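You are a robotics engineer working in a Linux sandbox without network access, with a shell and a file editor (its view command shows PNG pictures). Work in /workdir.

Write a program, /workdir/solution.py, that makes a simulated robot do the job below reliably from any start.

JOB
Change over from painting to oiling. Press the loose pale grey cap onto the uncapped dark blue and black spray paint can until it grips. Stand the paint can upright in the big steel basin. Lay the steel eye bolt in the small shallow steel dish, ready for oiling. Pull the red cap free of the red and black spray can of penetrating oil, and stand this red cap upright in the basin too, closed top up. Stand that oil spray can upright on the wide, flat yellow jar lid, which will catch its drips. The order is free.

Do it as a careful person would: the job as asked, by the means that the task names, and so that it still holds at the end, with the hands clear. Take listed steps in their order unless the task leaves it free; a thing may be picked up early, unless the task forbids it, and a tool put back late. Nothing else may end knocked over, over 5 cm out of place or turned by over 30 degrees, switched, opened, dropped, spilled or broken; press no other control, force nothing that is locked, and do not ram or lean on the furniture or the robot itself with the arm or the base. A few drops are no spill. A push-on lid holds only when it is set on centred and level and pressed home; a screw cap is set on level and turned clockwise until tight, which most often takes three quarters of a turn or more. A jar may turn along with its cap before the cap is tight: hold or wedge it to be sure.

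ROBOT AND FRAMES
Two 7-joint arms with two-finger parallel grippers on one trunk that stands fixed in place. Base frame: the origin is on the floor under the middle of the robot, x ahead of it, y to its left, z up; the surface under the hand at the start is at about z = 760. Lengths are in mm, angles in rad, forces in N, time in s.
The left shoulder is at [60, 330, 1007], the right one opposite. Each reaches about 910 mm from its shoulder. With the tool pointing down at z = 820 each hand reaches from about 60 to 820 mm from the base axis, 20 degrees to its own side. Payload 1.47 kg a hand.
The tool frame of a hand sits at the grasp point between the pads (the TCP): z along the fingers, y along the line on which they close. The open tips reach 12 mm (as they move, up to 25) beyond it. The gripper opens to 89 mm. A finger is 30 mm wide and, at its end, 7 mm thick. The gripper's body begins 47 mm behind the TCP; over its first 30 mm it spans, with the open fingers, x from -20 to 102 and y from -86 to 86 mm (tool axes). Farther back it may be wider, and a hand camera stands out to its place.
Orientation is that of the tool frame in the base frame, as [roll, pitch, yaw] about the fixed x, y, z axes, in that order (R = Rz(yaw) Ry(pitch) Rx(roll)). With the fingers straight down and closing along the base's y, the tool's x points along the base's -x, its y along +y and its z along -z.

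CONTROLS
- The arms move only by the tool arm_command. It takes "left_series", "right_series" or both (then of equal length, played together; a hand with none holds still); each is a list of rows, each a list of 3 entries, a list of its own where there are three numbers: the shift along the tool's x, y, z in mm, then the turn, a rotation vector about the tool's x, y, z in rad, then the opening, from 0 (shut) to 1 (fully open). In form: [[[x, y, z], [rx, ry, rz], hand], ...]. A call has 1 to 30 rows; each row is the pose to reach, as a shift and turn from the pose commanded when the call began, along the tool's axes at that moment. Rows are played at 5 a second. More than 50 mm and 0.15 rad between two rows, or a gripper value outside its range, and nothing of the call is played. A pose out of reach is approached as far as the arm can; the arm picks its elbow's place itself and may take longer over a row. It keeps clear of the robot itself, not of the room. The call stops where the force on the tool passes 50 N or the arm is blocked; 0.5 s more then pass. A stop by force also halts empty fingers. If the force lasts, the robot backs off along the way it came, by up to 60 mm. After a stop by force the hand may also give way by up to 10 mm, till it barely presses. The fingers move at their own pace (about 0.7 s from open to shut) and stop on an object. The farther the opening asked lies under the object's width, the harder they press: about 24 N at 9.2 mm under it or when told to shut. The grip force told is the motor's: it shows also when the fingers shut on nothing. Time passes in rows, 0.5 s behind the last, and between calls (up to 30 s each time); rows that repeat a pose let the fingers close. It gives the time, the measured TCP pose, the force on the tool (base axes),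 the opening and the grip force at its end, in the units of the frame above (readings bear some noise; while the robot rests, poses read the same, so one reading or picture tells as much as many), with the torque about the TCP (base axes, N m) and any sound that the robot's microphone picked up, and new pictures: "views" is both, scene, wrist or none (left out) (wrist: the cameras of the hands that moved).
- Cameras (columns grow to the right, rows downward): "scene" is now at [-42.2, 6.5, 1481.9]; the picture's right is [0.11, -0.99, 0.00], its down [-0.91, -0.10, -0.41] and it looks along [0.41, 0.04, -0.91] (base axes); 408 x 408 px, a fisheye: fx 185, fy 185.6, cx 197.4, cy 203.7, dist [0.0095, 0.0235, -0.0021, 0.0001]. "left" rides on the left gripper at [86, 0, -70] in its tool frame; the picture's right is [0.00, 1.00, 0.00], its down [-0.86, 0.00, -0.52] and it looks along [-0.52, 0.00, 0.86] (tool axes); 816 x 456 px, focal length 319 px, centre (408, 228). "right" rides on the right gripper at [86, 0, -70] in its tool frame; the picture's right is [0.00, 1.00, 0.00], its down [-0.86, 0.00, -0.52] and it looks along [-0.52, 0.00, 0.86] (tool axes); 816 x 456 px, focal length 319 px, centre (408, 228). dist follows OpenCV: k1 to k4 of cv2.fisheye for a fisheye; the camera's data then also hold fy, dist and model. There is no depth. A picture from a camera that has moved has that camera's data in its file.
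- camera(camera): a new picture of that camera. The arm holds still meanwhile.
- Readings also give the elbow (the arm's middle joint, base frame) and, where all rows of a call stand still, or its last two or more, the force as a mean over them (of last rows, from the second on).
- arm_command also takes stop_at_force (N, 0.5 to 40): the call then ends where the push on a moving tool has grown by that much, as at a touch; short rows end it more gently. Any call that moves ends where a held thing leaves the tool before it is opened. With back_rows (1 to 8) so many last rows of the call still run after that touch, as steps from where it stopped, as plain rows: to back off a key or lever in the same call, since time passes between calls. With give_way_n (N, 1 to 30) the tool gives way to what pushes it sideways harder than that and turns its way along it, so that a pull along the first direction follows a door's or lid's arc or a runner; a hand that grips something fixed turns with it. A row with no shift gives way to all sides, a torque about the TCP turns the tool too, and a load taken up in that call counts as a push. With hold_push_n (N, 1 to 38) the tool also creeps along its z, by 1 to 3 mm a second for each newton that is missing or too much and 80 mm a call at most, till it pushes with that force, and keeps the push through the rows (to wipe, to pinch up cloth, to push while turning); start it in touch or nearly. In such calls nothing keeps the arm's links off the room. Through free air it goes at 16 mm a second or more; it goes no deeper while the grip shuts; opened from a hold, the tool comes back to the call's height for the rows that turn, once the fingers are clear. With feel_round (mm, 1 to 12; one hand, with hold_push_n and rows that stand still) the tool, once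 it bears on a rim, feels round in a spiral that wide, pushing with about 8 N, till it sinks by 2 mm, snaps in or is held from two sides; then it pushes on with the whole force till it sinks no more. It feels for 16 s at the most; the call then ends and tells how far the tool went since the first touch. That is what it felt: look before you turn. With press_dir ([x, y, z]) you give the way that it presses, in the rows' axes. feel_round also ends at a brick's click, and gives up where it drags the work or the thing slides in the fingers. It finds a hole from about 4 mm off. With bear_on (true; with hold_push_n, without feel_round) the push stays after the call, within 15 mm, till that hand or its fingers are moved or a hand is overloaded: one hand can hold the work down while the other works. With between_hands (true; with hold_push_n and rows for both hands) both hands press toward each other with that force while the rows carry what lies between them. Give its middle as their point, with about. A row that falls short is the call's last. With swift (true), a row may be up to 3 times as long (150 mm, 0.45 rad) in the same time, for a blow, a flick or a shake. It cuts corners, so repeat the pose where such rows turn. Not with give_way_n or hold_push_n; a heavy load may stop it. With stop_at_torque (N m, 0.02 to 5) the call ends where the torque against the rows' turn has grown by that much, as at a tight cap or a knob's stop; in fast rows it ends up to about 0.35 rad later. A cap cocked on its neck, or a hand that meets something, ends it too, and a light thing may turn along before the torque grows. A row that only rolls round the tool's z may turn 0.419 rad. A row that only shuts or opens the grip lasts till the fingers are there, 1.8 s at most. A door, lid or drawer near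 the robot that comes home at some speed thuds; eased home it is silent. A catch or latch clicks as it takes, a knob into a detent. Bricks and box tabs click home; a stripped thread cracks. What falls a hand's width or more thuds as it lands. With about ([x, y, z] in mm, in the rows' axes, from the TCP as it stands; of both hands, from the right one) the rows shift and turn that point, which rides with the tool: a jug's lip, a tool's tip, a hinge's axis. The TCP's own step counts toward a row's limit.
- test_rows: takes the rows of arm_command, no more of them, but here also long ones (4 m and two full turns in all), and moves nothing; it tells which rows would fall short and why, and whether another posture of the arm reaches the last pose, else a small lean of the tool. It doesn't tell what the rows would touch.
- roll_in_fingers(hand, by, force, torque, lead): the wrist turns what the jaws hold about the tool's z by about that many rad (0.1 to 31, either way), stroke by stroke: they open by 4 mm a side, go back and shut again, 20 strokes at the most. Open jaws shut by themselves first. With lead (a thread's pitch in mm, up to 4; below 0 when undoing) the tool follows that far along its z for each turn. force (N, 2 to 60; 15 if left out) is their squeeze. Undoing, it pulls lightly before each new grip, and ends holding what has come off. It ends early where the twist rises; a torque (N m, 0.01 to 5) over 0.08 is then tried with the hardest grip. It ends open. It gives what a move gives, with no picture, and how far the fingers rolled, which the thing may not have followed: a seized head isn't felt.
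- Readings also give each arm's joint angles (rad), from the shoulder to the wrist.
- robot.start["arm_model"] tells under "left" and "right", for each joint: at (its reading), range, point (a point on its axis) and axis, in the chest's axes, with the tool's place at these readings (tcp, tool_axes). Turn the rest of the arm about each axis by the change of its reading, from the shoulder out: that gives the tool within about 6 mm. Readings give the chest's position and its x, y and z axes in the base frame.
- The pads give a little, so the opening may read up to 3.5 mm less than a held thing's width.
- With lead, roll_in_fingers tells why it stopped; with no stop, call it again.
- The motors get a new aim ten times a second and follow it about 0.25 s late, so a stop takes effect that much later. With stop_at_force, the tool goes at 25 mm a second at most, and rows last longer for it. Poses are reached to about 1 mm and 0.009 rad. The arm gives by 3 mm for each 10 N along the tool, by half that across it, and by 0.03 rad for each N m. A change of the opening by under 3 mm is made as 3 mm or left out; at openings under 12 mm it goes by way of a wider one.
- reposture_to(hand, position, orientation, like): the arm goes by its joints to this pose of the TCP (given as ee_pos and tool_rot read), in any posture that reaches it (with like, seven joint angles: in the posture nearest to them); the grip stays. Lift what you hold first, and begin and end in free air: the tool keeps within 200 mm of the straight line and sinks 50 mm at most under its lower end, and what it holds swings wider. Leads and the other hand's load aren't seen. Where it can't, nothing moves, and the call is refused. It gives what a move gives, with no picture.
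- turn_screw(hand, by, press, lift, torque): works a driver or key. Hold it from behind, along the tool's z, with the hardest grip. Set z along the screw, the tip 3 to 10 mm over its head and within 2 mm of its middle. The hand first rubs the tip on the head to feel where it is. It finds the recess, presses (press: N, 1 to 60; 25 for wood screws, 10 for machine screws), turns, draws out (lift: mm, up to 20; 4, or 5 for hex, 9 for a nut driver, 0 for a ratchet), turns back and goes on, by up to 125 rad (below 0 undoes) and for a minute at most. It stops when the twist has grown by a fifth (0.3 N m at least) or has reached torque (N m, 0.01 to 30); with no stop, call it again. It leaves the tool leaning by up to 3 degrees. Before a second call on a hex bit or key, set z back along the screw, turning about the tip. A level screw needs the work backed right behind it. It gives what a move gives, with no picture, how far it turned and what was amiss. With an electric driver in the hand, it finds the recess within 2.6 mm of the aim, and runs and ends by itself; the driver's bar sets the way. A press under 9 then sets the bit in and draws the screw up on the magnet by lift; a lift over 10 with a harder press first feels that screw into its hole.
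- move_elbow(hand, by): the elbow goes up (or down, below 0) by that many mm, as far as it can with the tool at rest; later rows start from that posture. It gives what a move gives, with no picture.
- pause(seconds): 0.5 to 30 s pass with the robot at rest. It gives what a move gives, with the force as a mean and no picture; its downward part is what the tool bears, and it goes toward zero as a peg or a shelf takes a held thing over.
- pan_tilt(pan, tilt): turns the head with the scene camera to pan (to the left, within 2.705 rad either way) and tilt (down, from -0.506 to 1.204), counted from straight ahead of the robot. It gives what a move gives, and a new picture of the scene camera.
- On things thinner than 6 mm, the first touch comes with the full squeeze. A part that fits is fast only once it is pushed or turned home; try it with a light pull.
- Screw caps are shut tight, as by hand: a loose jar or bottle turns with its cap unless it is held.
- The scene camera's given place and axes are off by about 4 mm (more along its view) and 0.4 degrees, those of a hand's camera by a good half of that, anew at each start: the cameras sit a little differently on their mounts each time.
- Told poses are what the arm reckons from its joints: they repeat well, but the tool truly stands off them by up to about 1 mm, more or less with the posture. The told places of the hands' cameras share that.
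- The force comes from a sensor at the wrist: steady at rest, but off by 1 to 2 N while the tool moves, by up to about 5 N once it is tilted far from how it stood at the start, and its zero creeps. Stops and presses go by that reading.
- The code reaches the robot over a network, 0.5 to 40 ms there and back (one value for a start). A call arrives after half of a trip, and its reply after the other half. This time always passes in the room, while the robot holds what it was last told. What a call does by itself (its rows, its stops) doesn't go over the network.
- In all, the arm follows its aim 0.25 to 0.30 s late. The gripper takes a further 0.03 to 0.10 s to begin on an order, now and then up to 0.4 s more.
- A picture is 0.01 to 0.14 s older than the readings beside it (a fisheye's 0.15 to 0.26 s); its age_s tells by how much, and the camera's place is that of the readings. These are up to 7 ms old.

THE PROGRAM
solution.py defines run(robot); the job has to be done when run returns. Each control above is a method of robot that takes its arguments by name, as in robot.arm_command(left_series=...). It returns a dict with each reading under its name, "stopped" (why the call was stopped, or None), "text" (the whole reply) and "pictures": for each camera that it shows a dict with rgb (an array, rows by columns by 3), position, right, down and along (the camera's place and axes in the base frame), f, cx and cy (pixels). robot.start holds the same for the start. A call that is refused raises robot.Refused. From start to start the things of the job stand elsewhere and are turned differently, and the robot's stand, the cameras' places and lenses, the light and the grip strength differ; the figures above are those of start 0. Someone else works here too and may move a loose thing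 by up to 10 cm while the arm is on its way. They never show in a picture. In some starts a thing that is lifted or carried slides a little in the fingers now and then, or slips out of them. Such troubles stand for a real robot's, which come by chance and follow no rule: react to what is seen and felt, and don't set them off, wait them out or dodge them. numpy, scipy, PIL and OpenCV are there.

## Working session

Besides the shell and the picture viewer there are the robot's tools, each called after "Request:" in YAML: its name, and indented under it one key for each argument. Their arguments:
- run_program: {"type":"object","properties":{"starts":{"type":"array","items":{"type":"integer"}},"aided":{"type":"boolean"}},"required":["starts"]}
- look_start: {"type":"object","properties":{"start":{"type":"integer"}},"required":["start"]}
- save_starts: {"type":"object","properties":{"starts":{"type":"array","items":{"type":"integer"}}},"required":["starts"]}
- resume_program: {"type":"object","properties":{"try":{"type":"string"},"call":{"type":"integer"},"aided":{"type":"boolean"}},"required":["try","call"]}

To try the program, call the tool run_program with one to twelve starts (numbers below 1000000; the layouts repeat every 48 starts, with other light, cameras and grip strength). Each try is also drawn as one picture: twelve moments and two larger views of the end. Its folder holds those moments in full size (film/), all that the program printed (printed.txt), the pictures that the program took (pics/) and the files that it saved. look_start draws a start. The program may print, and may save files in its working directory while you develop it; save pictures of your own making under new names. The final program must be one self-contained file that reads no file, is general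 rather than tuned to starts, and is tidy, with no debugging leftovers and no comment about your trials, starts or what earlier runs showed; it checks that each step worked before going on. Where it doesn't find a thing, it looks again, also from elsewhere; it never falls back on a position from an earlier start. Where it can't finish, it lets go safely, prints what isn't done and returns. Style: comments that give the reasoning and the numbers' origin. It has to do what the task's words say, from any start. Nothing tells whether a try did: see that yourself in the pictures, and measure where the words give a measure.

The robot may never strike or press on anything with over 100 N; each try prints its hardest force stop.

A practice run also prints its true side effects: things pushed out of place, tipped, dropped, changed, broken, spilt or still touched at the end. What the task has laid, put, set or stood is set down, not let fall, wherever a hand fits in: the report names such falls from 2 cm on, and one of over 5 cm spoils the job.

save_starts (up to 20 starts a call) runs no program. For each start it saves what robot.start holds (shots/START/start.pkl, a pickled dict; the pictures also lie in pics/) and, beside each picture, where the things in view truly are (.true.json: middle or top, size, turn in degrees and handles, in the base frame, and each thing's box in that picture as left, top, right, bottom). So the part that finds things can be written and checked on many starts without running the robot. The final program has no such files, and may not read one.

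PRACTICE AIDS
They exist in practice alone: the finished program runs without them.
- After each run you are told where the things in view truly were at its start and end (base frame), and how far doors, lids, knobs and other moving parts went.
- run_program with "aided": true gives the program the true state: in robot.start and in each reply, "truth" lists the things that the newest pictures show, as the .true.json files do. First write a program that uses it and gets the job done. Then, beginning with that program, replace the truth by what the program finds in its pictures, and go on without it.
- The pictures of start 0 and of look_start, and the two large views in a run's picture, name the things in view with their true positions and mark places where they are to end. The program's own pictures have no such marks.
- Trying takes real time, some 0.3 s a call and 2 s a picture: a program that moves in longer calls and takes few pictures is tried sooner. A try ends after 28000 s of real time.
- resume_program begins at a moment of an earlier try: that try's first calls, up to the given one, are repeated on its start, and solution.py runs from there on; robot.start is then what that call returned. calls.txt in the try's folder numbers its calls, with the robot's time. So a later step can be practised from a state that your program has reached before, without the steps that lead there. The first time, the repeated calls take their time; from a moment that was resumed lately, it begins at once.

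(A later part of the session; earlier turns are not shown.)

```bash
cd /workdir; cat src/3_sight.py src/3b_scene.py
```

```text
# ---------------------------------------------------------------------------
# Sight.  Every thing is a body of revolution (the bolt is two), so it shows as
# rings and two side lines.  A guess at its place is scored by how well edges
# run along these in the picture, and by the colours that lie between them.
# ---------------------------------------------------------------------------

# rings: (radius, height, slope); slope is the angle by which the surface that
# must face the camera is turned up from the wall's.  wall: (radius, from, to).
# patches: up to two of (colour, rings that have it).  mouth: a vessel's (radius, height).
Looks = namedtuple("Looks", "rings wall patches mouth", defaults=(None,))


def can_looks(colour, seam):
    """The foot and the label's two edges, then seam, dome, cup and nozzle."""
    rings = [(32.5, 1, -90), (32.5, 14, 0), (32, seam - 4, 0), (31.5, seam - 2, 55), (25.2, seam + 9, 50),
             (16, seam + 16.5, 70), (13, seam + 17, 80), (8, seam + 27.5, 80)]
    band = [(32.5, seam - depth, 0) for depth in (8, 11, 14)]
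    dome = [(22, seam + 12, 60), (4, seam + 31, 90)]
    return Looks(rings, (32.5, 2, seam), [(colour, band), ("steel", dome)])


def cap_looks(colour, rim, top):
    skin = [(10, top, 90), (24, top, 90), (33, (rim + top) / 2, 0)]
    return Looks([(33, rim, 0 if rim else -90), (31.6, top - 4, 90)], (32.7, rim + 2, top - 4), [(colour, skin)])


def capped_looks(can, cap):
    return Looks(can.rings[:3] + cap.rings, (32.6, 2, cap.wall[2]), can.patches[:1] + cap.patches)


LOOKS = {
    "paint can": can_looks("blue", 147),
    "oil can": can_looks("red", 130),
    "capped paint can": capped_looks(can_looks("blue", 147), cap_looks("pale", 147, 199)),
    "capped oil can": capped_looks(can_looks("red", 130), cap_looks("red", 130, 176)),
    "grey cap": cap_looks("pale", 0, 51),
    "red cap": cap_looks("red", 0, 46),
    "yellow lid": Looks([(55.5, 1, 0), (55, 15, 90)], None, [("yellow", [(40, 16, 90), (50, 16, 90)])]),
    "basin": Looks([(115.3, 75, 90), (106, 74, 90), (84, 9, 90)], None,
                   [("pale", [(40, 4, 90), (70, 4, 90)])], (106, 74)),
    "dish": Looks([(74, 42, 90), (70, 42, 90), (62, 15, 90)], None,
                  [("pale", [(25, 14, 90), (48, 14, 90)])], (72, 42)),
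    "eye": Looks([(16, 0, 90), (8.5, 0, 90)], None, [("bright", [(12.2, 2, 90)])]),
    "shank": Looks([], (3.6, 18, 69), [("bright", [(0, height, 180) for height in range(20, 69, 8)])]),
}


def ramp(value, low, high):
    return np.clip((value - low) / (high - low), 0, 1)


def blur(image, sigma):
    return cv2.GaussianBlur(image, (0, 0), sigma)


def edge_field(rgb):
    """For each pixel, how clear an edge is (0 to 1) and twice the angle of its normal, as a vector.

    Edges count against the strongest one near by, so exposure does not matter,
    and with the doubled angle the speckles of the bench add up to nothing.
    """
    lab = blur(cv2.cvtColor(rgb, cv2.COLOR_RGB2LAB).astype(np.float32), 1.0)
    across, down = cv2.Sobel(lab, -1, 1, 0) / 8, cv2.Sobel(lab, -1, 0, 1) / 8
    xx, yy, xy = (across ** 2).sum(2), (down ** 2).sum(2), (across * down).sum(2)
    strongest = cv2.dilate(xx + yy, np.ones((3, 3))) + GRAIN ** 2
    return np.dstack([xx - yy, 2 * xy]) / strongest[..., None]


GRAIN = 2.0


def colour_fields(rgb):
    """For each colour name, how much each pixel is of it (0 to 1); hues are in degrees."""
    hue, saturation, value = cv2.split(cv2.cvtColor(blur(rgb.astype(np.float32), 1.0), cv2.COLOR_RGB2HSV))

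    def tinted(middle, half):
        return ramp(abs((hue - middle + 180) % 360 - 180), half + 8, half) * ramp(saturation, 0.3, 0.45)

    around = np.minimum(cv2.medianBlur(value.astype(np.uint8), 61), 1.1 * np.median(value)) + 5.0
    neutral = ramp(saturation, 0.35, 0.22)
    rough = np.sqrt(blur((value - blur(value, 2.0)) ** 2, 2.0)) / (value + 10)
    return {"red": tinted(358, 10), "yellow": tinted(48, 10), "blue": tinted(220, 14),
            "pale": neutral * ramp(rough, 0.04, 0.02) * ramp(value / np.median(value), 0.7, 1.1),
            "steel": neutral * ramp(value / np.median(value), 0.9, 1.3),
            "bright": neutral * ramp(value / around, 1.1, 1.6)}


class View:
    """One picture of a hand camera."""

    def __init__(self, picture, blinds):
        """blinds: sets of points, the convex outline of each hiding what lies behind it."""
        self.place = np.array(picture["position"], float)
        self.axes = np.array([picture["right"], picture["down"], picture["along"]], float)
        self.focal, self.centre = picture["f"], np.array([picture["cx"], picture["cy"]])
        self.edges = {0: edge_field(picture["rgb"])}
        self.colours = colour_fields(picture["rgb"])
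        self.blinds = blinds
        self.hide([])

    def project(self, points):
        """Pixel and depth of points given from the camera's place."""
        local = points @ self.axes.T.astype(points.dtype)
        depth = np.maximum(local[..., 2], 1)
        return local[..., :2] / depth[..., None] * self.focal + self.centre.astype(points.dtype), depth

    def hide(self, blinds):
        """Sets for each pixel how far one can see; nowhere at the picture's border."""
        self.sight = np.full(self.edges[0].shape[:2], 1e4, np.float32)
        outlines = [self.project(points - self.place) for points in self.blinds + blinds]
        for pixels, depth in sorted(outlines, key=lambda outline: -outline[1].mean()):
            if (depth > 10).sum() > 2:
                hull = cv2.convexHull(pixels[depth > 10].round().astype(np.int32))
                cv2.fillConvexPoly(self.sight, hull, depth.mean())
                cv2.polylines(self.sight, [hull], True, depth.mean(), 7)
        self.sight[[0, 1, -2, -1]] = self.sight[:, [0, 1, -2, -1]] = 0

    def index(self, pixels):
        rows, columns = self.sight.shape
        return (np.clip(pixels[..., 1] + 0.5, 0, rows - 1).astype(np.int32) * columns
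                + np.clip(pixels[..., 0] + 0.5, 0, columns - 1).astype(np.int32))

    def evidence(self, name, feet, axes, step):
        """For each guess the sums [edge, points seen, points due], then [colour, points seen] twice.

        step is the spacing of the guesses: edges are smeared so that none falls between two.
        """
        looks = LOOKS[name]
        feet = (feet - self.place).astype(np.float32)
        axes = np.broadcast_to(axes, feet.shape).astype(np.float32)
        # In a frame turned toward the camera, the camera is `out` from the axis and `up` along it.
        up = -(feet * axes).sum(-1, keepdims=True)
        toward = -feet - up * axes
        out = np.linalg.norm(toward, axis=-1, keepdims=True) + 1e-3
        frame = np.stack([toward / out, np.cross(axes, toward / out), axes], 1)

        def sample(radius, height, slope, angle, corner=False):
            """Surface points, their pixels, how squarely they face the camera, and which are in sight."""
            cos, sin = np.cos(angle), np.sin(angle)
            local = np.stack(np.broadcast_arrays(radius * cos, radius * sin, height), -1)
            points = feet[:, None] + local.astype(np.float32) @ frame
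            facing = (np.cos(slope) * (out * cos - radius) + np.sin(slope) * (up - height)) / np.hypot(out, up - height)
            facing = np.where(slope > 3, 1, facing)
            if corner:  # an edge also shows where only the wall beside it faces the camera
                facing = np.maximum(facing, out * cos - radius)
            if looks.mouth:  # what lies inside shows only through the mouth
                part = (looks.mouth[1] - height) / (up - height)
                x, y = radius * cos * (1 - part) + out * part, radius * sin * (1 - part)
                facing *= (height >= looks.mouth[1]) | (np.hypot(x, y) < looks.mouth[0] - 2)
            pixels, depth = self.project(points)
            index = self.index(pixels)
            return points, pixels, index, facing, (facing > 0) & (depth < self.sight.ravel()[index])

        sums = np.zeros((len(feet), 7), np.float32)
        spread = max(step, 1.2) * self.focal / np.median(np.hypot(out, up - looks.patches[-1][1][0][1])) / 2
        smear = int(2 ** round(math.log2(spread))) if spread > 1 else 0
        if smear not in self.edges:
            self.edges[smear] = blur(self.edges[0], smear) * math.hypot(1, smear / 1.2)
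        field = self.edges[smear].reshape(-1, 2)
        spacing = 4.0 if step < 2 else 9.0
        lines = []
        if looks.rings:
            radius, height, slope, angle = round_points(looks.rings, spacing)
            tangent = np.stack([-np.sin(angle), np.cos(angle), 0 * angle], -1).astype(np.float32) @ frame
            lines.append((sample(radius, height, slope, angle, corner=True), tangent))
        if looks.wall:
            radius, low, high = looks.wall
            height = np.repeat(np.arange(low, high, spacing * min(1, radius / 10)), 2)
            angle = np.arccos(np.minimum(radius / out, 1)) * np.resize([1, -1], len(height))
            lines.append((sample(radius, height, np.where(out > radius, np.pi, 0), angle), axes[:, None]))
        for (points, pixels, index, facing, seen), tangent in lines:
            run = self.project(points + tangent)[0] - pixels
            length = np.linalg.norm(run, axis=-1) + 1e-6
            # A line that runs toward the camera is short in the picture and counts for less.
            weight = np.minimum(1, length * np.linalg.norm(points, axis=-1) / self.focal) * spacing / 4
            x, y = run[..., 0] / length, run[..., 1] / length
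            edge = field[index]
            agree = edge[..., 0] * (y * y - x * x) - edge[..., 1] * 2 * x * y
            sums[:, :3] += np.stack([(agree * weight * seen).sum(1), (weight * seen).sum(1),
                                     (weight * (facing > 0)).sum(1)], 1)
        for column, (colour, rings) in zip((3, 5), looks.patches):
            _, _, index, facing, seen = sample(*round_points(rings, 20.0))
            weight = seen * ramp(facing, 0.2, 0.5)  # at a grazing angle paint mirrors the room
            sums[:, column] = (self.colours[colour].ravel()[index] * weight).sum(1)
            sums[:, column + 1] = weight.sum(1)
        return sums


def round_points(rings, spacing):
    """Radius, height, slope and angle of points round the rings; large rings get them more thinly."""
    rows = []
    for radius, height, slope in rings:
        count = max(1, round(2 * np.pi * math.sqrt(radius * 33) / spacing))
        rows += [(radius, height, slope * DEG, 2 * np.pi * i / count) for i in range(count)]
    return np.array(rows, np.float32).T


def hand_blinds(pose, gap):
    """Each finger, from its tip back to its knuckle."""
    tip, half = tip_reach(gap), gap / 2
    finger = np.vstack([box([-15, 15], [half + 1, half + 7], [tip]),
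                        box([-15, 15], [half + 1, half + 14], [tip - 12, tip - 60])])
    link = np.vstack([box([-15, 18], [half + 4, half + 22], [tip - 45]), box([-15, 18], [half, half + 48], [-60])])
    return [placed(part * [1, side, 1], pose) for part in (finger, link) for side in (1, -1)]


def thing_blinds(thing):
    """A vessel hides things only with its wall, which is taken in twelve staves."""
    if thing.shape.walls:
        rim = thing.shape.radius * level(np.arange(13) * 30 * DEG)
        wall = thing.foot + np.stack([0.75 * rim, 0.95 * rim + thing.shape.length * UP], 1)
        return [wall[i:i + 2].reshape(-1, 3) for i in range(12)]
    return [thing.points()] if thing.shape.radius == 33 else []


def arm_blinds(arm):
    """The hand, its load, and the wrist and forearm, which are about 50 in radius."""
    joints = arm.chain.forward(arm.read("joint angles")[None])[2][0]
    ball = 55 * unit(box([-1, 0, 1], [-1, 0, 1], [-1, 0, 1]))
    links = [np.vstack([joints[a] + ball, joints[b] + ball]) for a, b in ((3, 4), (4, 6))]
    return links + [placed(arm.points(), arm.measured())]


def appraise(views, kind, feet, axes, step):
    """For each guess its score (0 to 1), and the part of its outline that the views show."""
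    if kind == "eye bolt":  # any bright line passes for a shank, so the weaker part decides
        eye, shank = appraise(views, "eye", feet, UP, step), appraise(views, "shank", feet, axes, step)
        return 0.8 * np.minimum(eye[0], shank[0]) + 0.1 * (eye[0] + shank[0]), (eye[1] + shank[1]) / 2
    sums = sum(view.evidence(kind, feet, axes, step) for view in views)
    edge, seen, due = sums.T[:3]
    # A few points agree by chance, so each mean begins with some points that say little.
    tints = ramp((sums[:, 3::2] + 1.2) / (sums[:, 4::2] + 2), -0.1, 0.7)[:, :len(LOOKS[kind].patches)]
    return edge / (seen + 8) * tints.prod(1), seen / (due + 1e-3)


def settle(view, thing, step=4.0):
    """Climbs to the best score near a thing's place, in ever finer steps; one that lies may also turn."""
    if appraise([view], thing.kind, thing.foot[None], thing.axis, step)[1][0] < 0.2:
        return Sighting(thing, 0.0, 0.0)
    span = [0, -1, 1, -2, 2]  # in this order a tie leaves the thing where it is
    grid = box(span, span, span if thing.lying else [0])
    half, best = thing.shape.length / 2, np.zeros(3)
    while step > 0.4:
        for _ in range(3):
            guesses = best + step * grid
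            axes = Rotation.from_rotvec(guesses * UP / thing.shape.length).apply(thing.axis)
            feet = thing.middle + guesses * [1, 1, 0] - half * axes
            scores, covers = appraise([view], thing.kind, feet, axes, step)
            index = np.argmax(scores)
            best = guesses[index]
            if abs(grid[index]).max() < 2:
                break
        step /= 2
    return Sighting(Thing(thing.kind, feet[index], axes[index]), scores[index], covers[index])


Sighting = namedtuple("Sighting", "thing score cover")
ENOUGH_COVER = 0.5


# Straight edges of a fully open finger, as pairs of ends in the tool frame: its
# tip, the tip and the far side of its pad, and two stretches of its back.
FINGER_EDGES = np.array([[[15.0, 51.0, 10.1], [15.0, 45.3, 10.0]],
                         [[11.5, 43.9, 10.6], [-12.5, 43.9, 10.6]],
                         [[-15.0, 43.9, 8.0], [-14.9, 43.9, -24.7]],
                         [[15.0, 51.4, 9.3], [15.0, 51.3, -6.5]],
                         [[15.0, 51.9, -7.6], [15.0, 52.2, -29.0]]])


def mount_error(view, edges, pose):
    """How far the camera sits off its told place, in its own axes, from where the fingers show."""
    ends = placed(np.vstack([FINGER_EDGES, FINGER_EDGES * [1, -1, 1]]), pose) - view.place
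    points = np.linspace(ends[:, 0], ends[:, 1], 12)
    x, y = unit(np.diff(view.project(ends)[0], axis=1)[:, 0]).T
    normal = np.stack([y * y - x * x, -2 * x * y], 1)
    best = np.zeros(3)
    for step, reach in (1.2, 9), (0.3, 4):
        guesses = best + step * box(*[np.arange(-reach, reach + 1)] * 3)
        pixels = view.project(points - (guesses @ view.axes)[:, None, None])[0]
        found = blur(edges, 1.5 * step).reshape(-1, 2)[view.index(pixels)]
        best = guesses[np.argmax((found * normal).sum((1, 2, 3)))]
    return best


def peaks(places, scores, count, spacing):
    """Indices of the best scores whose places are at least the spacing apart."""
    scores, found = scores.copy(), []
    while len(found) < count and scores.max() > 0:
        found.append(np.argmax(scores))
        scores[apart(places, places[found[-1]]) < spacing] = 0
    return found


def hunt(views, kind, places, axes, step):
    """The best sighting of a kind with its middle over one of the places and one of the axes."""
    def scan(kind, feet, axes):
        scores, covers = np.hstack([appraise(views, kind, feet[i:i + 2000], axes[i:i + 2000], step)
                                    for i in range(0, len(feet), 2000)])
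        return scores * (covers * len(views) > 0.4)

    best = Sighting(None, 0.0, 0.0)
    if kind == "eye bolt" and len(places):  # the eye looks the same from all sides, so it is sought first
        places = places[peaks(places, scan("eye", places, np.tile(UP, (len(places), 1))), 30, 12)]
    if not len(places):
        return best
    feet, axes = np.repeat(places, len(axes), 0), np.tile(axes, (len(places), 1))
    if kind != "eye bolt":
        feet = feet - axes * [1, 1, 0] * SHAPES[kind].length / 2
    for i in peaks(feet, scan(kind, feet, axes), 6, 25):
        # Each camera is a little off in its own way, so each view is fitted alone.
        fits = [settle(view, Thing(kind, feet[i], axes[i]), step / 2) for view in views]
        fits = [fit for fit in fits if fit.cover > ENOUGH_COVER]
        if fits and np.mean([fit.score for fit in fits]) > best.score:
            best = max(fits, key=lambda fit: fit.score)._replace(score=np.mean([fit.score for fit in fits]))
    return best


# ---------------------------------------------------------------------------
# The scene: where the things are, as far as the pictures have shown
# ---------------------------------------------------------------------------

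# In the order of the search: what others stand on or in comes first, then what hides most.
NAMES = ("basin", "dish", "yellow lid", "oil can", "paint can", "red cap", "grey cap", "eye bolt")
# A thing in plain view scores 0.35 to 0.8, tools and floor that resemble one up to 0.33, bare bench 0.1.
FOUND, KEPT = 0.34, 0.2
NEAR = 130.0  # someone else moves a thing by 100 at the most


def name_of(kind):
    return kind.removeprefix("capped ")


class Scene:
    def __init__(self, arms):
        self.arms = arms
        self.things = {}  # by name; a held thing is its arm's load instead
        self.lost = set()  # not where `things` has them; they count as obstacles there till found
        self.seen = set()  # in the last picture
        self.ground = []  # places that are known to be bench, since a thing stood there
        self.finger_edges = {arm.side: [] for arm in arms}
        self.mount = {arm.side: np.zeros(3) for arm in arms}

    def known(self, but=None):
        return {name: thing for name, thing in self.things.items() if name not in self.lost and name != but}

    def missing(self):
        present = [*self.known().values(), *(arm.load for arm in self.arms if arm.load)]
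        kinds = {thing.kind for thing in present}
        due = [name for name in NAMES if name not in CAP_OF.values()] + [CAP_OF[k] for k in CAP_OF if k in kinds]
        return [name for name in NAMES if name in due and name not in map(name_of, kinds)]

    def put(self, thing):
        name = name_of(thing.kind)
        self.things[name] = thing
        self.lost.discard(name)
        if name != thing.kind:
            self.things.pop(CAP_OF[name], None)
        return name

    def look(self, arm):
        """Takes a picture and brings everything that it shows up to date.  Returns the view."""
        picture = arm.call("camera", camera=arm.side)["pictures"][arm.side]
        pose = arm.measured()
        other, = (other for other in self.arms if other is not arm)
        view = View(picture, hand_blinds(pose, arm.gap) + arm_blinds(other))
        # The open fingers stay put in the picture while the rest changes, so a few pictures add up.
        edges = self.finger_edges[arm.side]
        if len(edges) < 5 and arm.gap > FULL_OPENING - 1:
            edges.append(view.edges[0])
            self.mount[arm.side] = mount_error(view, sum(edges), pose)
        view.place += self.mount[arm.side] @ view.axes
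        if arm.load:
            view.blinds.append(arm.load.out_of_tool(pose).points())
        self.seen = {name for name in NAMES if name in self.things and self.follow(view, name)}
        return view

    def follow(self, view, name):
        """Fits a thing at its last place, or else near by.  Tells whether the view shows it."""
        old = self.things[name]
        self.hide([view], name)
        fit, moved = settle(view, old, 1.0), settle(view, old, 4.0)
        if moved.score > 1.1 * fit.score:
            fit = moved
        if fit.cover < 0.3:
            return False
        if fit.score < FOUND:
            near = self.find([view], name, old.middle, NEAR)
            fit = near if near.score > max(FOUND, 1.3 * fit.score) else fit
        if fit.score < KEPT:
            if fit.cover > 0.6:
                self.lost.add(name)
            return False
        if fit.cover < ENOUGH_COVER and fit.thing.kind == old.kind and apart(fit.thing.middle, old.middle) < 12:
            fit = fit._replace(thing=old)  # a short arc confirms a place, but does not better it
        # A ray is off by up to 0.012 rad.  Where it runs flat that is much along
        # the bench, and only a shift of twice as much is taken for true.
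        ray = old.middle - view.place
        slack, way = 0.012 * (ray @ ray) / max(-ray[2], 1), level(bearing(ray))
        shift = (fit.thing.foot - old.foot) @ way
        if slack > 7 and abs(shift) < 2 * slack:
            fit.thing.foot -= shift * way
        self.put(fit.thing)
        return True

    def hide(self, views, name):
        blinds = [blind for thing in self.known(but=name).values() for blind in thing_blinds(thing)]
        for view in views:
            view.hide(blinds)

    def places(self, name, around, radius, step):
        """A grid of the places where a thing could stand: on the bench, the lid or a vessel's floor."""
        span = np.arange(-radius, radius, step)
        grid = box(around[0] + span, around[1] + span, [BENCH])
        grid = grid[(apart(grid, around) < radius) & (grid[:, 0] > 100)]
        shape = SHAPES[name]
        for other in self.known(but=name).values():
            distance = apart(grid, other.middle)
            if other.shape.floor and not shape.floor:
                grid[distance < other.shape.radius, 2] = BENCH + other.shape.floor
            elif bool(other.shape.floor) == bool(shape.floor) and other.kind != "eye bolt":
                grid = grid[distance > other.shape.radius + shape.radius - 15]
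        return grid

    def find(self, views, name, around, radius):
        """The best sighting of a thing within the radius, in any of its states."""
        self.hide(views, name)
        if name == "eye bolt":
            places = self.places(name, around, radius, 4.0) + BOLT_RADIUS * UP
            return hunt(views, name, places, level(np.arange(36) * 10 * DEG), 4.0)
        places = self.places(name, around, radius, 8.0)
        found = [hunt(views, kind, places, UP[None], 8.0) for kind in SHAPES if name_of(kind) == name]
        return max(found, key=lambda sighting: sighting.score)

    def search(self, views):
        """Seeks what is missing all over the area within the hands' reach."""
        for name in NAMES:
            if name in self.missing():
                best = self.find(views, name, [300, 100], 750)
                if best.score > FOUND:
                    self.put(best.thing)
                    self.ground += list(best.thing.points()[:, :2])
```

```bash
cd /workdir; cat src/4_plan.py
```

```text
# ---------------------------------------------------------------------------
# Planning: grasps, places to set down, and ways between them
# ---------------------------------------------------------------------------

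HEADINGS = np.arange(-180, 180, 15) * DEG
LEANS = np.array([20, 10, 30, 0, 40, 50, -20]) * DEG  # best first: 20 gives view and reach
STAND_OFF = 95.0  # from this far back the camera has the thing in the middle of its picture
CLOSE_BY = 60.0  # from this far back the tips are still clear of a can's nozzle
LEAST_ROOM = 5.0  # twice the error of a place seen from close by
GOOD_ROOM = 25.0
TIGHT_ROOM = 12.0  # a load passes things this closely only where GOOD_ROOM would mean going over them
CARRY_HEIGHT = 28.0  # over what is under a load, which may slide down in the fingers by 20
MOST_ACROSS = 270.0  # any farther over the middle and a hand would near the parked one
ROOM_COST = 0.08  # per mm under GOOD_ROOM, against 1 for each radian of wrist turn

# A place for a load: its base, an extra cost, and the bearing of its axis where that matters.
Spot = namedtuple("Spot", "base cost bearing", defaults=(0.0, None))
# A way to take a thing: grasp(thing) gives the pose for the thing as it was last seen.
Pick = namedtuple("Pick", "cost arm grasp")
NO_PICK = Pick(np.inf, None, None)


def grasp_opening(thing):
    """The bolt is taken with narrow jaws, as the tips then no longer advance while shutting."""
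    return 26.0 if thing.kind == "eye bolt" else FULL_OPENING


def held_width(thing):
    return 2 * (BOLT_RADIUS if thing.kind == "eye bolt" else thing.shape.radius)


def release_opening(thing):
    """Seven to spare on each side; wider jaws would come near a vessel's wall."""
    return held_width(thing) + 14


def grip_point(thing):
    upside_down = thing.toppled and not thing.lying
    return thing.at(thing.shape.length - thing.shape.grip if upside_down else thing.shape.grip)


def grasps(thing):
    """Groups of grasp poses, the best group first; in a group the thing sits alike in the hand."""
    place = grip_point(thing)
    if not thing.lying:
        return [np.array([[*place, 0, lean, heading] for heading in HEADINGS]) for lean in LEANS]
    if thing.toppled:  # held at its middle, it stays level
        return [np.array([[*thing.middle, 0, lean, bearing(thing.axis * sense)]])
                for lean in (0, 12 * DEG, -12 * DEG) for sense in (1, -1)]
    # A small lean or tilt only serves to reach a far bolt; the tips must still get low enough.
    groups = []
    for tilt, lean, _ in sorted(box([0, 8, -8], [0, 12, -12, 24, -24], [0]) * DEG,
                                key=lambda angles: 1.6 * abs(angles[0]) + abs(angles[1])):
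        for heading in bearing(thing.axis), bearing(-thing.axis):
            pose = np.array([0, 0, 0, tilt, lean, heading])
            tips = placed(hand_points(grasp_opening(thing)), pose)
            pose[:3] = place - tip_reach(0) * rotation(pose)[:, 2]
            pose[2] = place[2] - BOLT_RADIUS + 1 - tips[:, 2].min()
            groups.append(pose[None])
    return groups


def unwound(arm, poses):
    """The poses with headings within half a turn of outward, as the wrist can take them."""
    poses = np.array(poses)
    outward = arm.chain.outward(poses)
    poses[..., 5] = outward + wrap(poses[..., 5] - outward)
    return poses


def room(arm, poses, points, things, wrist_up=False):
    """The clearance of hand and wrist at each pose; below zero where it cannot be taken."""
    flat = poses.reshape(-1, 6)
    joints, reached = arm.chain.solve(flat, wrist_up)
    hand, wrist = placed(points, flat), arm.chain.wrist_points(joints)
    reached &= (hand[..., 2].min(1) > BENCH - 3) & (wrist[..., 2].min(1) > BENCH + 30)
    least = np.minimum(clearance(hand, things), clearance(wrist, things))
    return np.where(reached, least, -1).reshape(poses.shape[:-1])


def price(arm, poses, rooms):
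    twist = abs(poses[:, 5] - arm.chain.outward(poses))
    across = np.maximum(0, -arm.sign * poses[:, 1])
    cost = twist + ROOM_COST * np.maximum(0, GOOD_ROOM - rooms) + (across / 150) ** 2
    return np.where((rooms >= LEAST_ROOM) & (across < MOST_ACROSS), cost, np.inf)


def raised(arm, pose):
    """A pose over this one at which the hand clears everything, drawn in as far as reach needs."""
    hanging = pose[2] - placed(arm.points(), pose)[:, 2].min()
    high = shifted(pose, UP * max(0, TRAVEL_HEIGHT - 25 + hanging - pose[2]))
    tries = shifted(np.tile(high, (12, 1)), np.arange(12)[:, None] * -20 * level(arm.chain.outward(pose)))
    return tries[np.argmax(arm.chain.solve(tries)[1])]


def grasp_rooms(arm, poses, opening, things):
    """The clearance at the grasps, on the way in along the fingers, and above that."""
    off = backed(poses, STAND_OFF)
    way = np.stack([poses, backed(poses, STAND_OFF / 2), off], 1)
    points = hand_points(opening)
    over = clearance(placed(points, shifted(off, 60 * UP)), things)
    return np.minimum(room(arm, way, points, things).min(1), over)


def best_placement(arm, load, spots, things, near):
    """The pose that sets the load on one of the spots at least cost from the near pose, and that cost."""
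    # Whether it stands or lies, the load is set down as it was taken up.
    lean = math.atan2(load.axis[0], -load.axis[2])
    lean -= round((lean - near[4]) / (90 * DEG)) * 90 * DEG
    angles = near[3] if load.kind == "eye bolt" else 0, lean
    poses, extra = [], []
    for spot in spots:
        headings = np.r_[near[5], HEADINGS]
        if spot.bearing is not None:
            headings = [near[5] + spot.bearing - bearing(load.out_of_tool(near).axis)]
        for heading in headings:
            pose = np.array([0, 0, 0, *angles, heading])
            poses.append(shifted(pose, spot.base - load.out_of_tool(pose).base))
            extra.append(spot.cost)
    poses = unwound(arm, np.reshape(poses, (-1, 6)))
    if not len(poses):
        return None, np.inf
    points = hand_points(release_opening(load))
    body = placed(load.points(), poses)
    over = shifted(poses, np.maximum(0, lift_needed(body, things, TIGHT_ROOM) + CARRY_HEIGHT)[:, None] * UP)
    way = np.stack([poses, over, backed(poses, STAND_OFF)], 1)
    rooms = room(arm, way, points, things).min(1)
    # What the load stands on is not in its way, so only things reaching above its foot count.
    body[..., 2] = np.maximum(body[..., 2], body[..., 2].min(1, keepdims=True) + 12)
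    fits = clearance(body, [thing for thing in things if CAP_OF.get(thing.kind) != load.kind])
    costs = price(arm, poses, np.minimum(rooms, np.where(fits > 8, 1e3, fits))) + extra
    costs += 0.6 * abs(poses[:, 5] - near[5]) + apart(poses, near) / 150
    return poses[np.argmin(costs)], costs.min()


def best_pick(arms, thing, spots, things):
    """The best grasp from which the same hand can also set the thing on one of the spots."""
    best = NO_PICK
    for group, candidates in enumerate(grasps(thing)):
        if best.cost < 1 + 0.3 * group:
            break
        for arm in arms:
            poses = unwound(arm, candidates)
            costs = price(arm, poses, grasp_rooms(arm, poses, grasp_opening(thing), things))
            index = np.argmin(costs)
            cost = costs[index] + 0.3 * group + apart(thing.foot, arm.chain.shoulder) / 1000
            if cost < best.cost:
                load = thing.into_tool(poses[index])
                cost += best_placement(arm, load, spots, things, poses[index])[1]
            if cost < best.cost:
                best = Pick(cost, arm, lambda seen, group=group, index=index: grasps(seen)[group][index])
    return best


def tipping_grasps(thing):
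    """Grasps from which the hand can roll a toppled thing a quarter turn, the way its fingers point.

    One that lies then stands on its foot; one that is upside down then lies.
    """
    ways = [bearing(-thing.axis)] if thing.lying else HEADINGS[::2]
    return np.array([[*grip_point(thing), 0, sense * lean * DEG, way + (sense < 0) * np.pi]
                     for lean in (45, 55, 35, 65, 25) for sense in (1, -1) for way in ways])


def tipping_path(thing, grasp, count):
    """The poses of that quarter turn.  It is made about the leading edge, which bears a can's weight."""
    sense = np.sign(grasp[4])
    way = sense * level(grasp[5])
    edge = thing.base + way * (thing.shape.length / 2 if thing.lying else thing.shape.radius)
    turns = np.linspace(0, 90 * DEG, count)
    poses = np.tile(grasp, (count, 1))
    poses[:, :3] = edge + Rotation.from_rotvec(turns[:, None] * np.cross(UP, way)).apply(grasp[:3] - edge)
    poses[:, 2] += 8 * (turns / turns[-1]) ** 2  # it ends just clear of the bench, to be set down by feel
    poses[:, 4] -= sense * turns
    return poses


def best_tipping(arms, thing, things, inland):
    """The best grasp for a quarter turn of a toppled thing where it is."""
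    best = NO_PICK
    for arm in arms:
        poses = unwound(arm, tipping_grasps(thing))
        paths = np.array([tipping_path(thing, pose, 6) for pose in poses])
        bodies = np.array([placed(thing.into_tool(path[0]).points(), path) for path in paths])
        way = np.concatenate([paths, backed(paths[:, -1:], STAND_OFF)], 1)
        rooms = np.min([grasp_rooms(arm, poses, FULL_OPENING, things), clearance(bodies, things).min(1),
                        room(arm, way, hand_points(FULL_OPENING), things).min(1),
                        inland(bodies[:, -1]).min(1)], 0)
        costs = price(arm, poses, rooms) + abs(abs(poses[:, 4]) - 45 * DEG)
        if costs.min() < best.cost:
            best = Pick(costs.min(), arm, lambda seen, index=np.argmin(costs): tipping_grasps(seen)[index])
    return best


def carry_path(arm, end, things, inland):
    """A way for the load to the end's place that stays as low as it can.

    A low load does little harm should it slip, so a way round a tall thing is
    preferred to one over it.  The way ends above the end, or at it if that is high enough.
    """
    start, points = arm.pose, arm.points()
    aside = np.cross(UP, level(bearing(end[:3] - start[:3])))
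    vias = [start + (end - start) / 2]
    if apart(start, end) > 60:
        vias += [shifted(start + (end - start) * part, aside * swerve)
                 for swerve in (70, -70, 140, -140, 220, -220) for part in (0.25, 0.5, 0.75)]
    ways = []
    for via in vias[:1] + [via for via in vias[1:] if inland(via) > 20]:
        poses = np.vstack([start, between([start, via, end], 15)])
        along = np.r_[0, np.cumsum(apart(poses[1:], poses[:-1]))]
        cloud = placed(points, poses)
        floor = poses[:, 2] + lift_needed(cloud, [], 0)
        # Rise in good time: flat for a step either side of an obstacle, then down at two in one.
        fall = 2 * np.maximum(0, abs(along[:, None] - along) - 16)
        for margin, penalty in (GOOD_ROOM, 0), (TIGHT_ROOM, 200):
            need = poses[:, 2] + lift_needed(cloud, things, margin) + CARRY_HEIGHT
            need[-1] = max(need[-1], end[2])
            heights = (need - fall).max(1)
            cost = along[-1] + np.trapezoid(heights - floor - CARRY_HEIGHT, along) / 25 + penalty
            ways.append((cost, np.c_[poses[:, :2], heights, poses[:, 3:]]))
    for _, poses in sorted(ways, key=lambda way: way[0]):
        if arm.chain.solve(poses, slack=15)[1].all():  # in passing, the elbow may open a little more
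            return poses
    raise Trouble(f"no way to carry the {arm.load.kind}")


SideHold = namedtuple("SideHold", "cost hold pull")
HOLD_HEIGHT = 85.0  # the pads lie on the can's body, well under the other hand's tips
HOLD_LEAN = 78 * DEG  # any steeper and the holding hand's camera would hang over the cap
PULL = 50.0  # the cap's rim, 130 up the can, must rise over the nozzle at 162


def hold_pose(can, heading):
    """The TCP stops 4 short of the axis, which keeps the palm well off the can."""
    return backed([*can.at(HOLD_HEIGHT), 0, HOLD_LEAN, heading], 4)


def plan_uncapping(left, right, can, things):
    """Poses at which the left hand holds the can from the side and the right pulls its cap."""
    holds = np.array([hold_pose(can, heading) for heading in np.arange(-105, -44, 10) * DEG])
    off = backed(holds, STAND_OFF + 25)
    high = off.copy()
    high[:, 2] = left.home[2]
    way = np.stack([holds, off, (off + high) / 2, high], 1)
    hold_rooms = room(left, way, hand_points(FULL_OPENING), things, wrist_up=True).min(1)
    best = SideHold(np.inf, None, None)
    for hold, hold_room in zip(holds, hold_rooms):
        if hold_room < GOOD_ROOM:
            continue
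        # Facing the holding hand, the pulling hand has its fingers to either side of it.
        pulls = unwound(right, [[*can.at(can.shape.grip), 0, lean * DEG, hold[5] + np.pi + turn * DEG]
                                for lean in (10, 20, 30) for turn in (-40, -20, 0)])
        holder = cKDTree(placed(hand_points(FULL_OPENING), hold))
        rooms = np.minimum(grasp_rooms(right, pulls, FULL_OPENING, things),
                           room(right, shifted(pulls, PULL * UP), hand_points(FULL_OPENING), things))
        hands_apart = holder.query(placed(hand_points(FULL_OPENING), pulls))[0].min(1)
        costs = price(right, pulls, np.where(hands_apart > GOOD_ROOM, rooms, -1))
        costs += abs(hold[5] + 75 * DEG) + abs(wrap(pulls[:, 5] - hold[5] - np.pi)) * 1.5
        best = min(best, SideHold(costs.min(), hold, pulls[np.argmin(costs)]), key=lambda plan: plan.cost)
    return best if best.hold is not None else None
```

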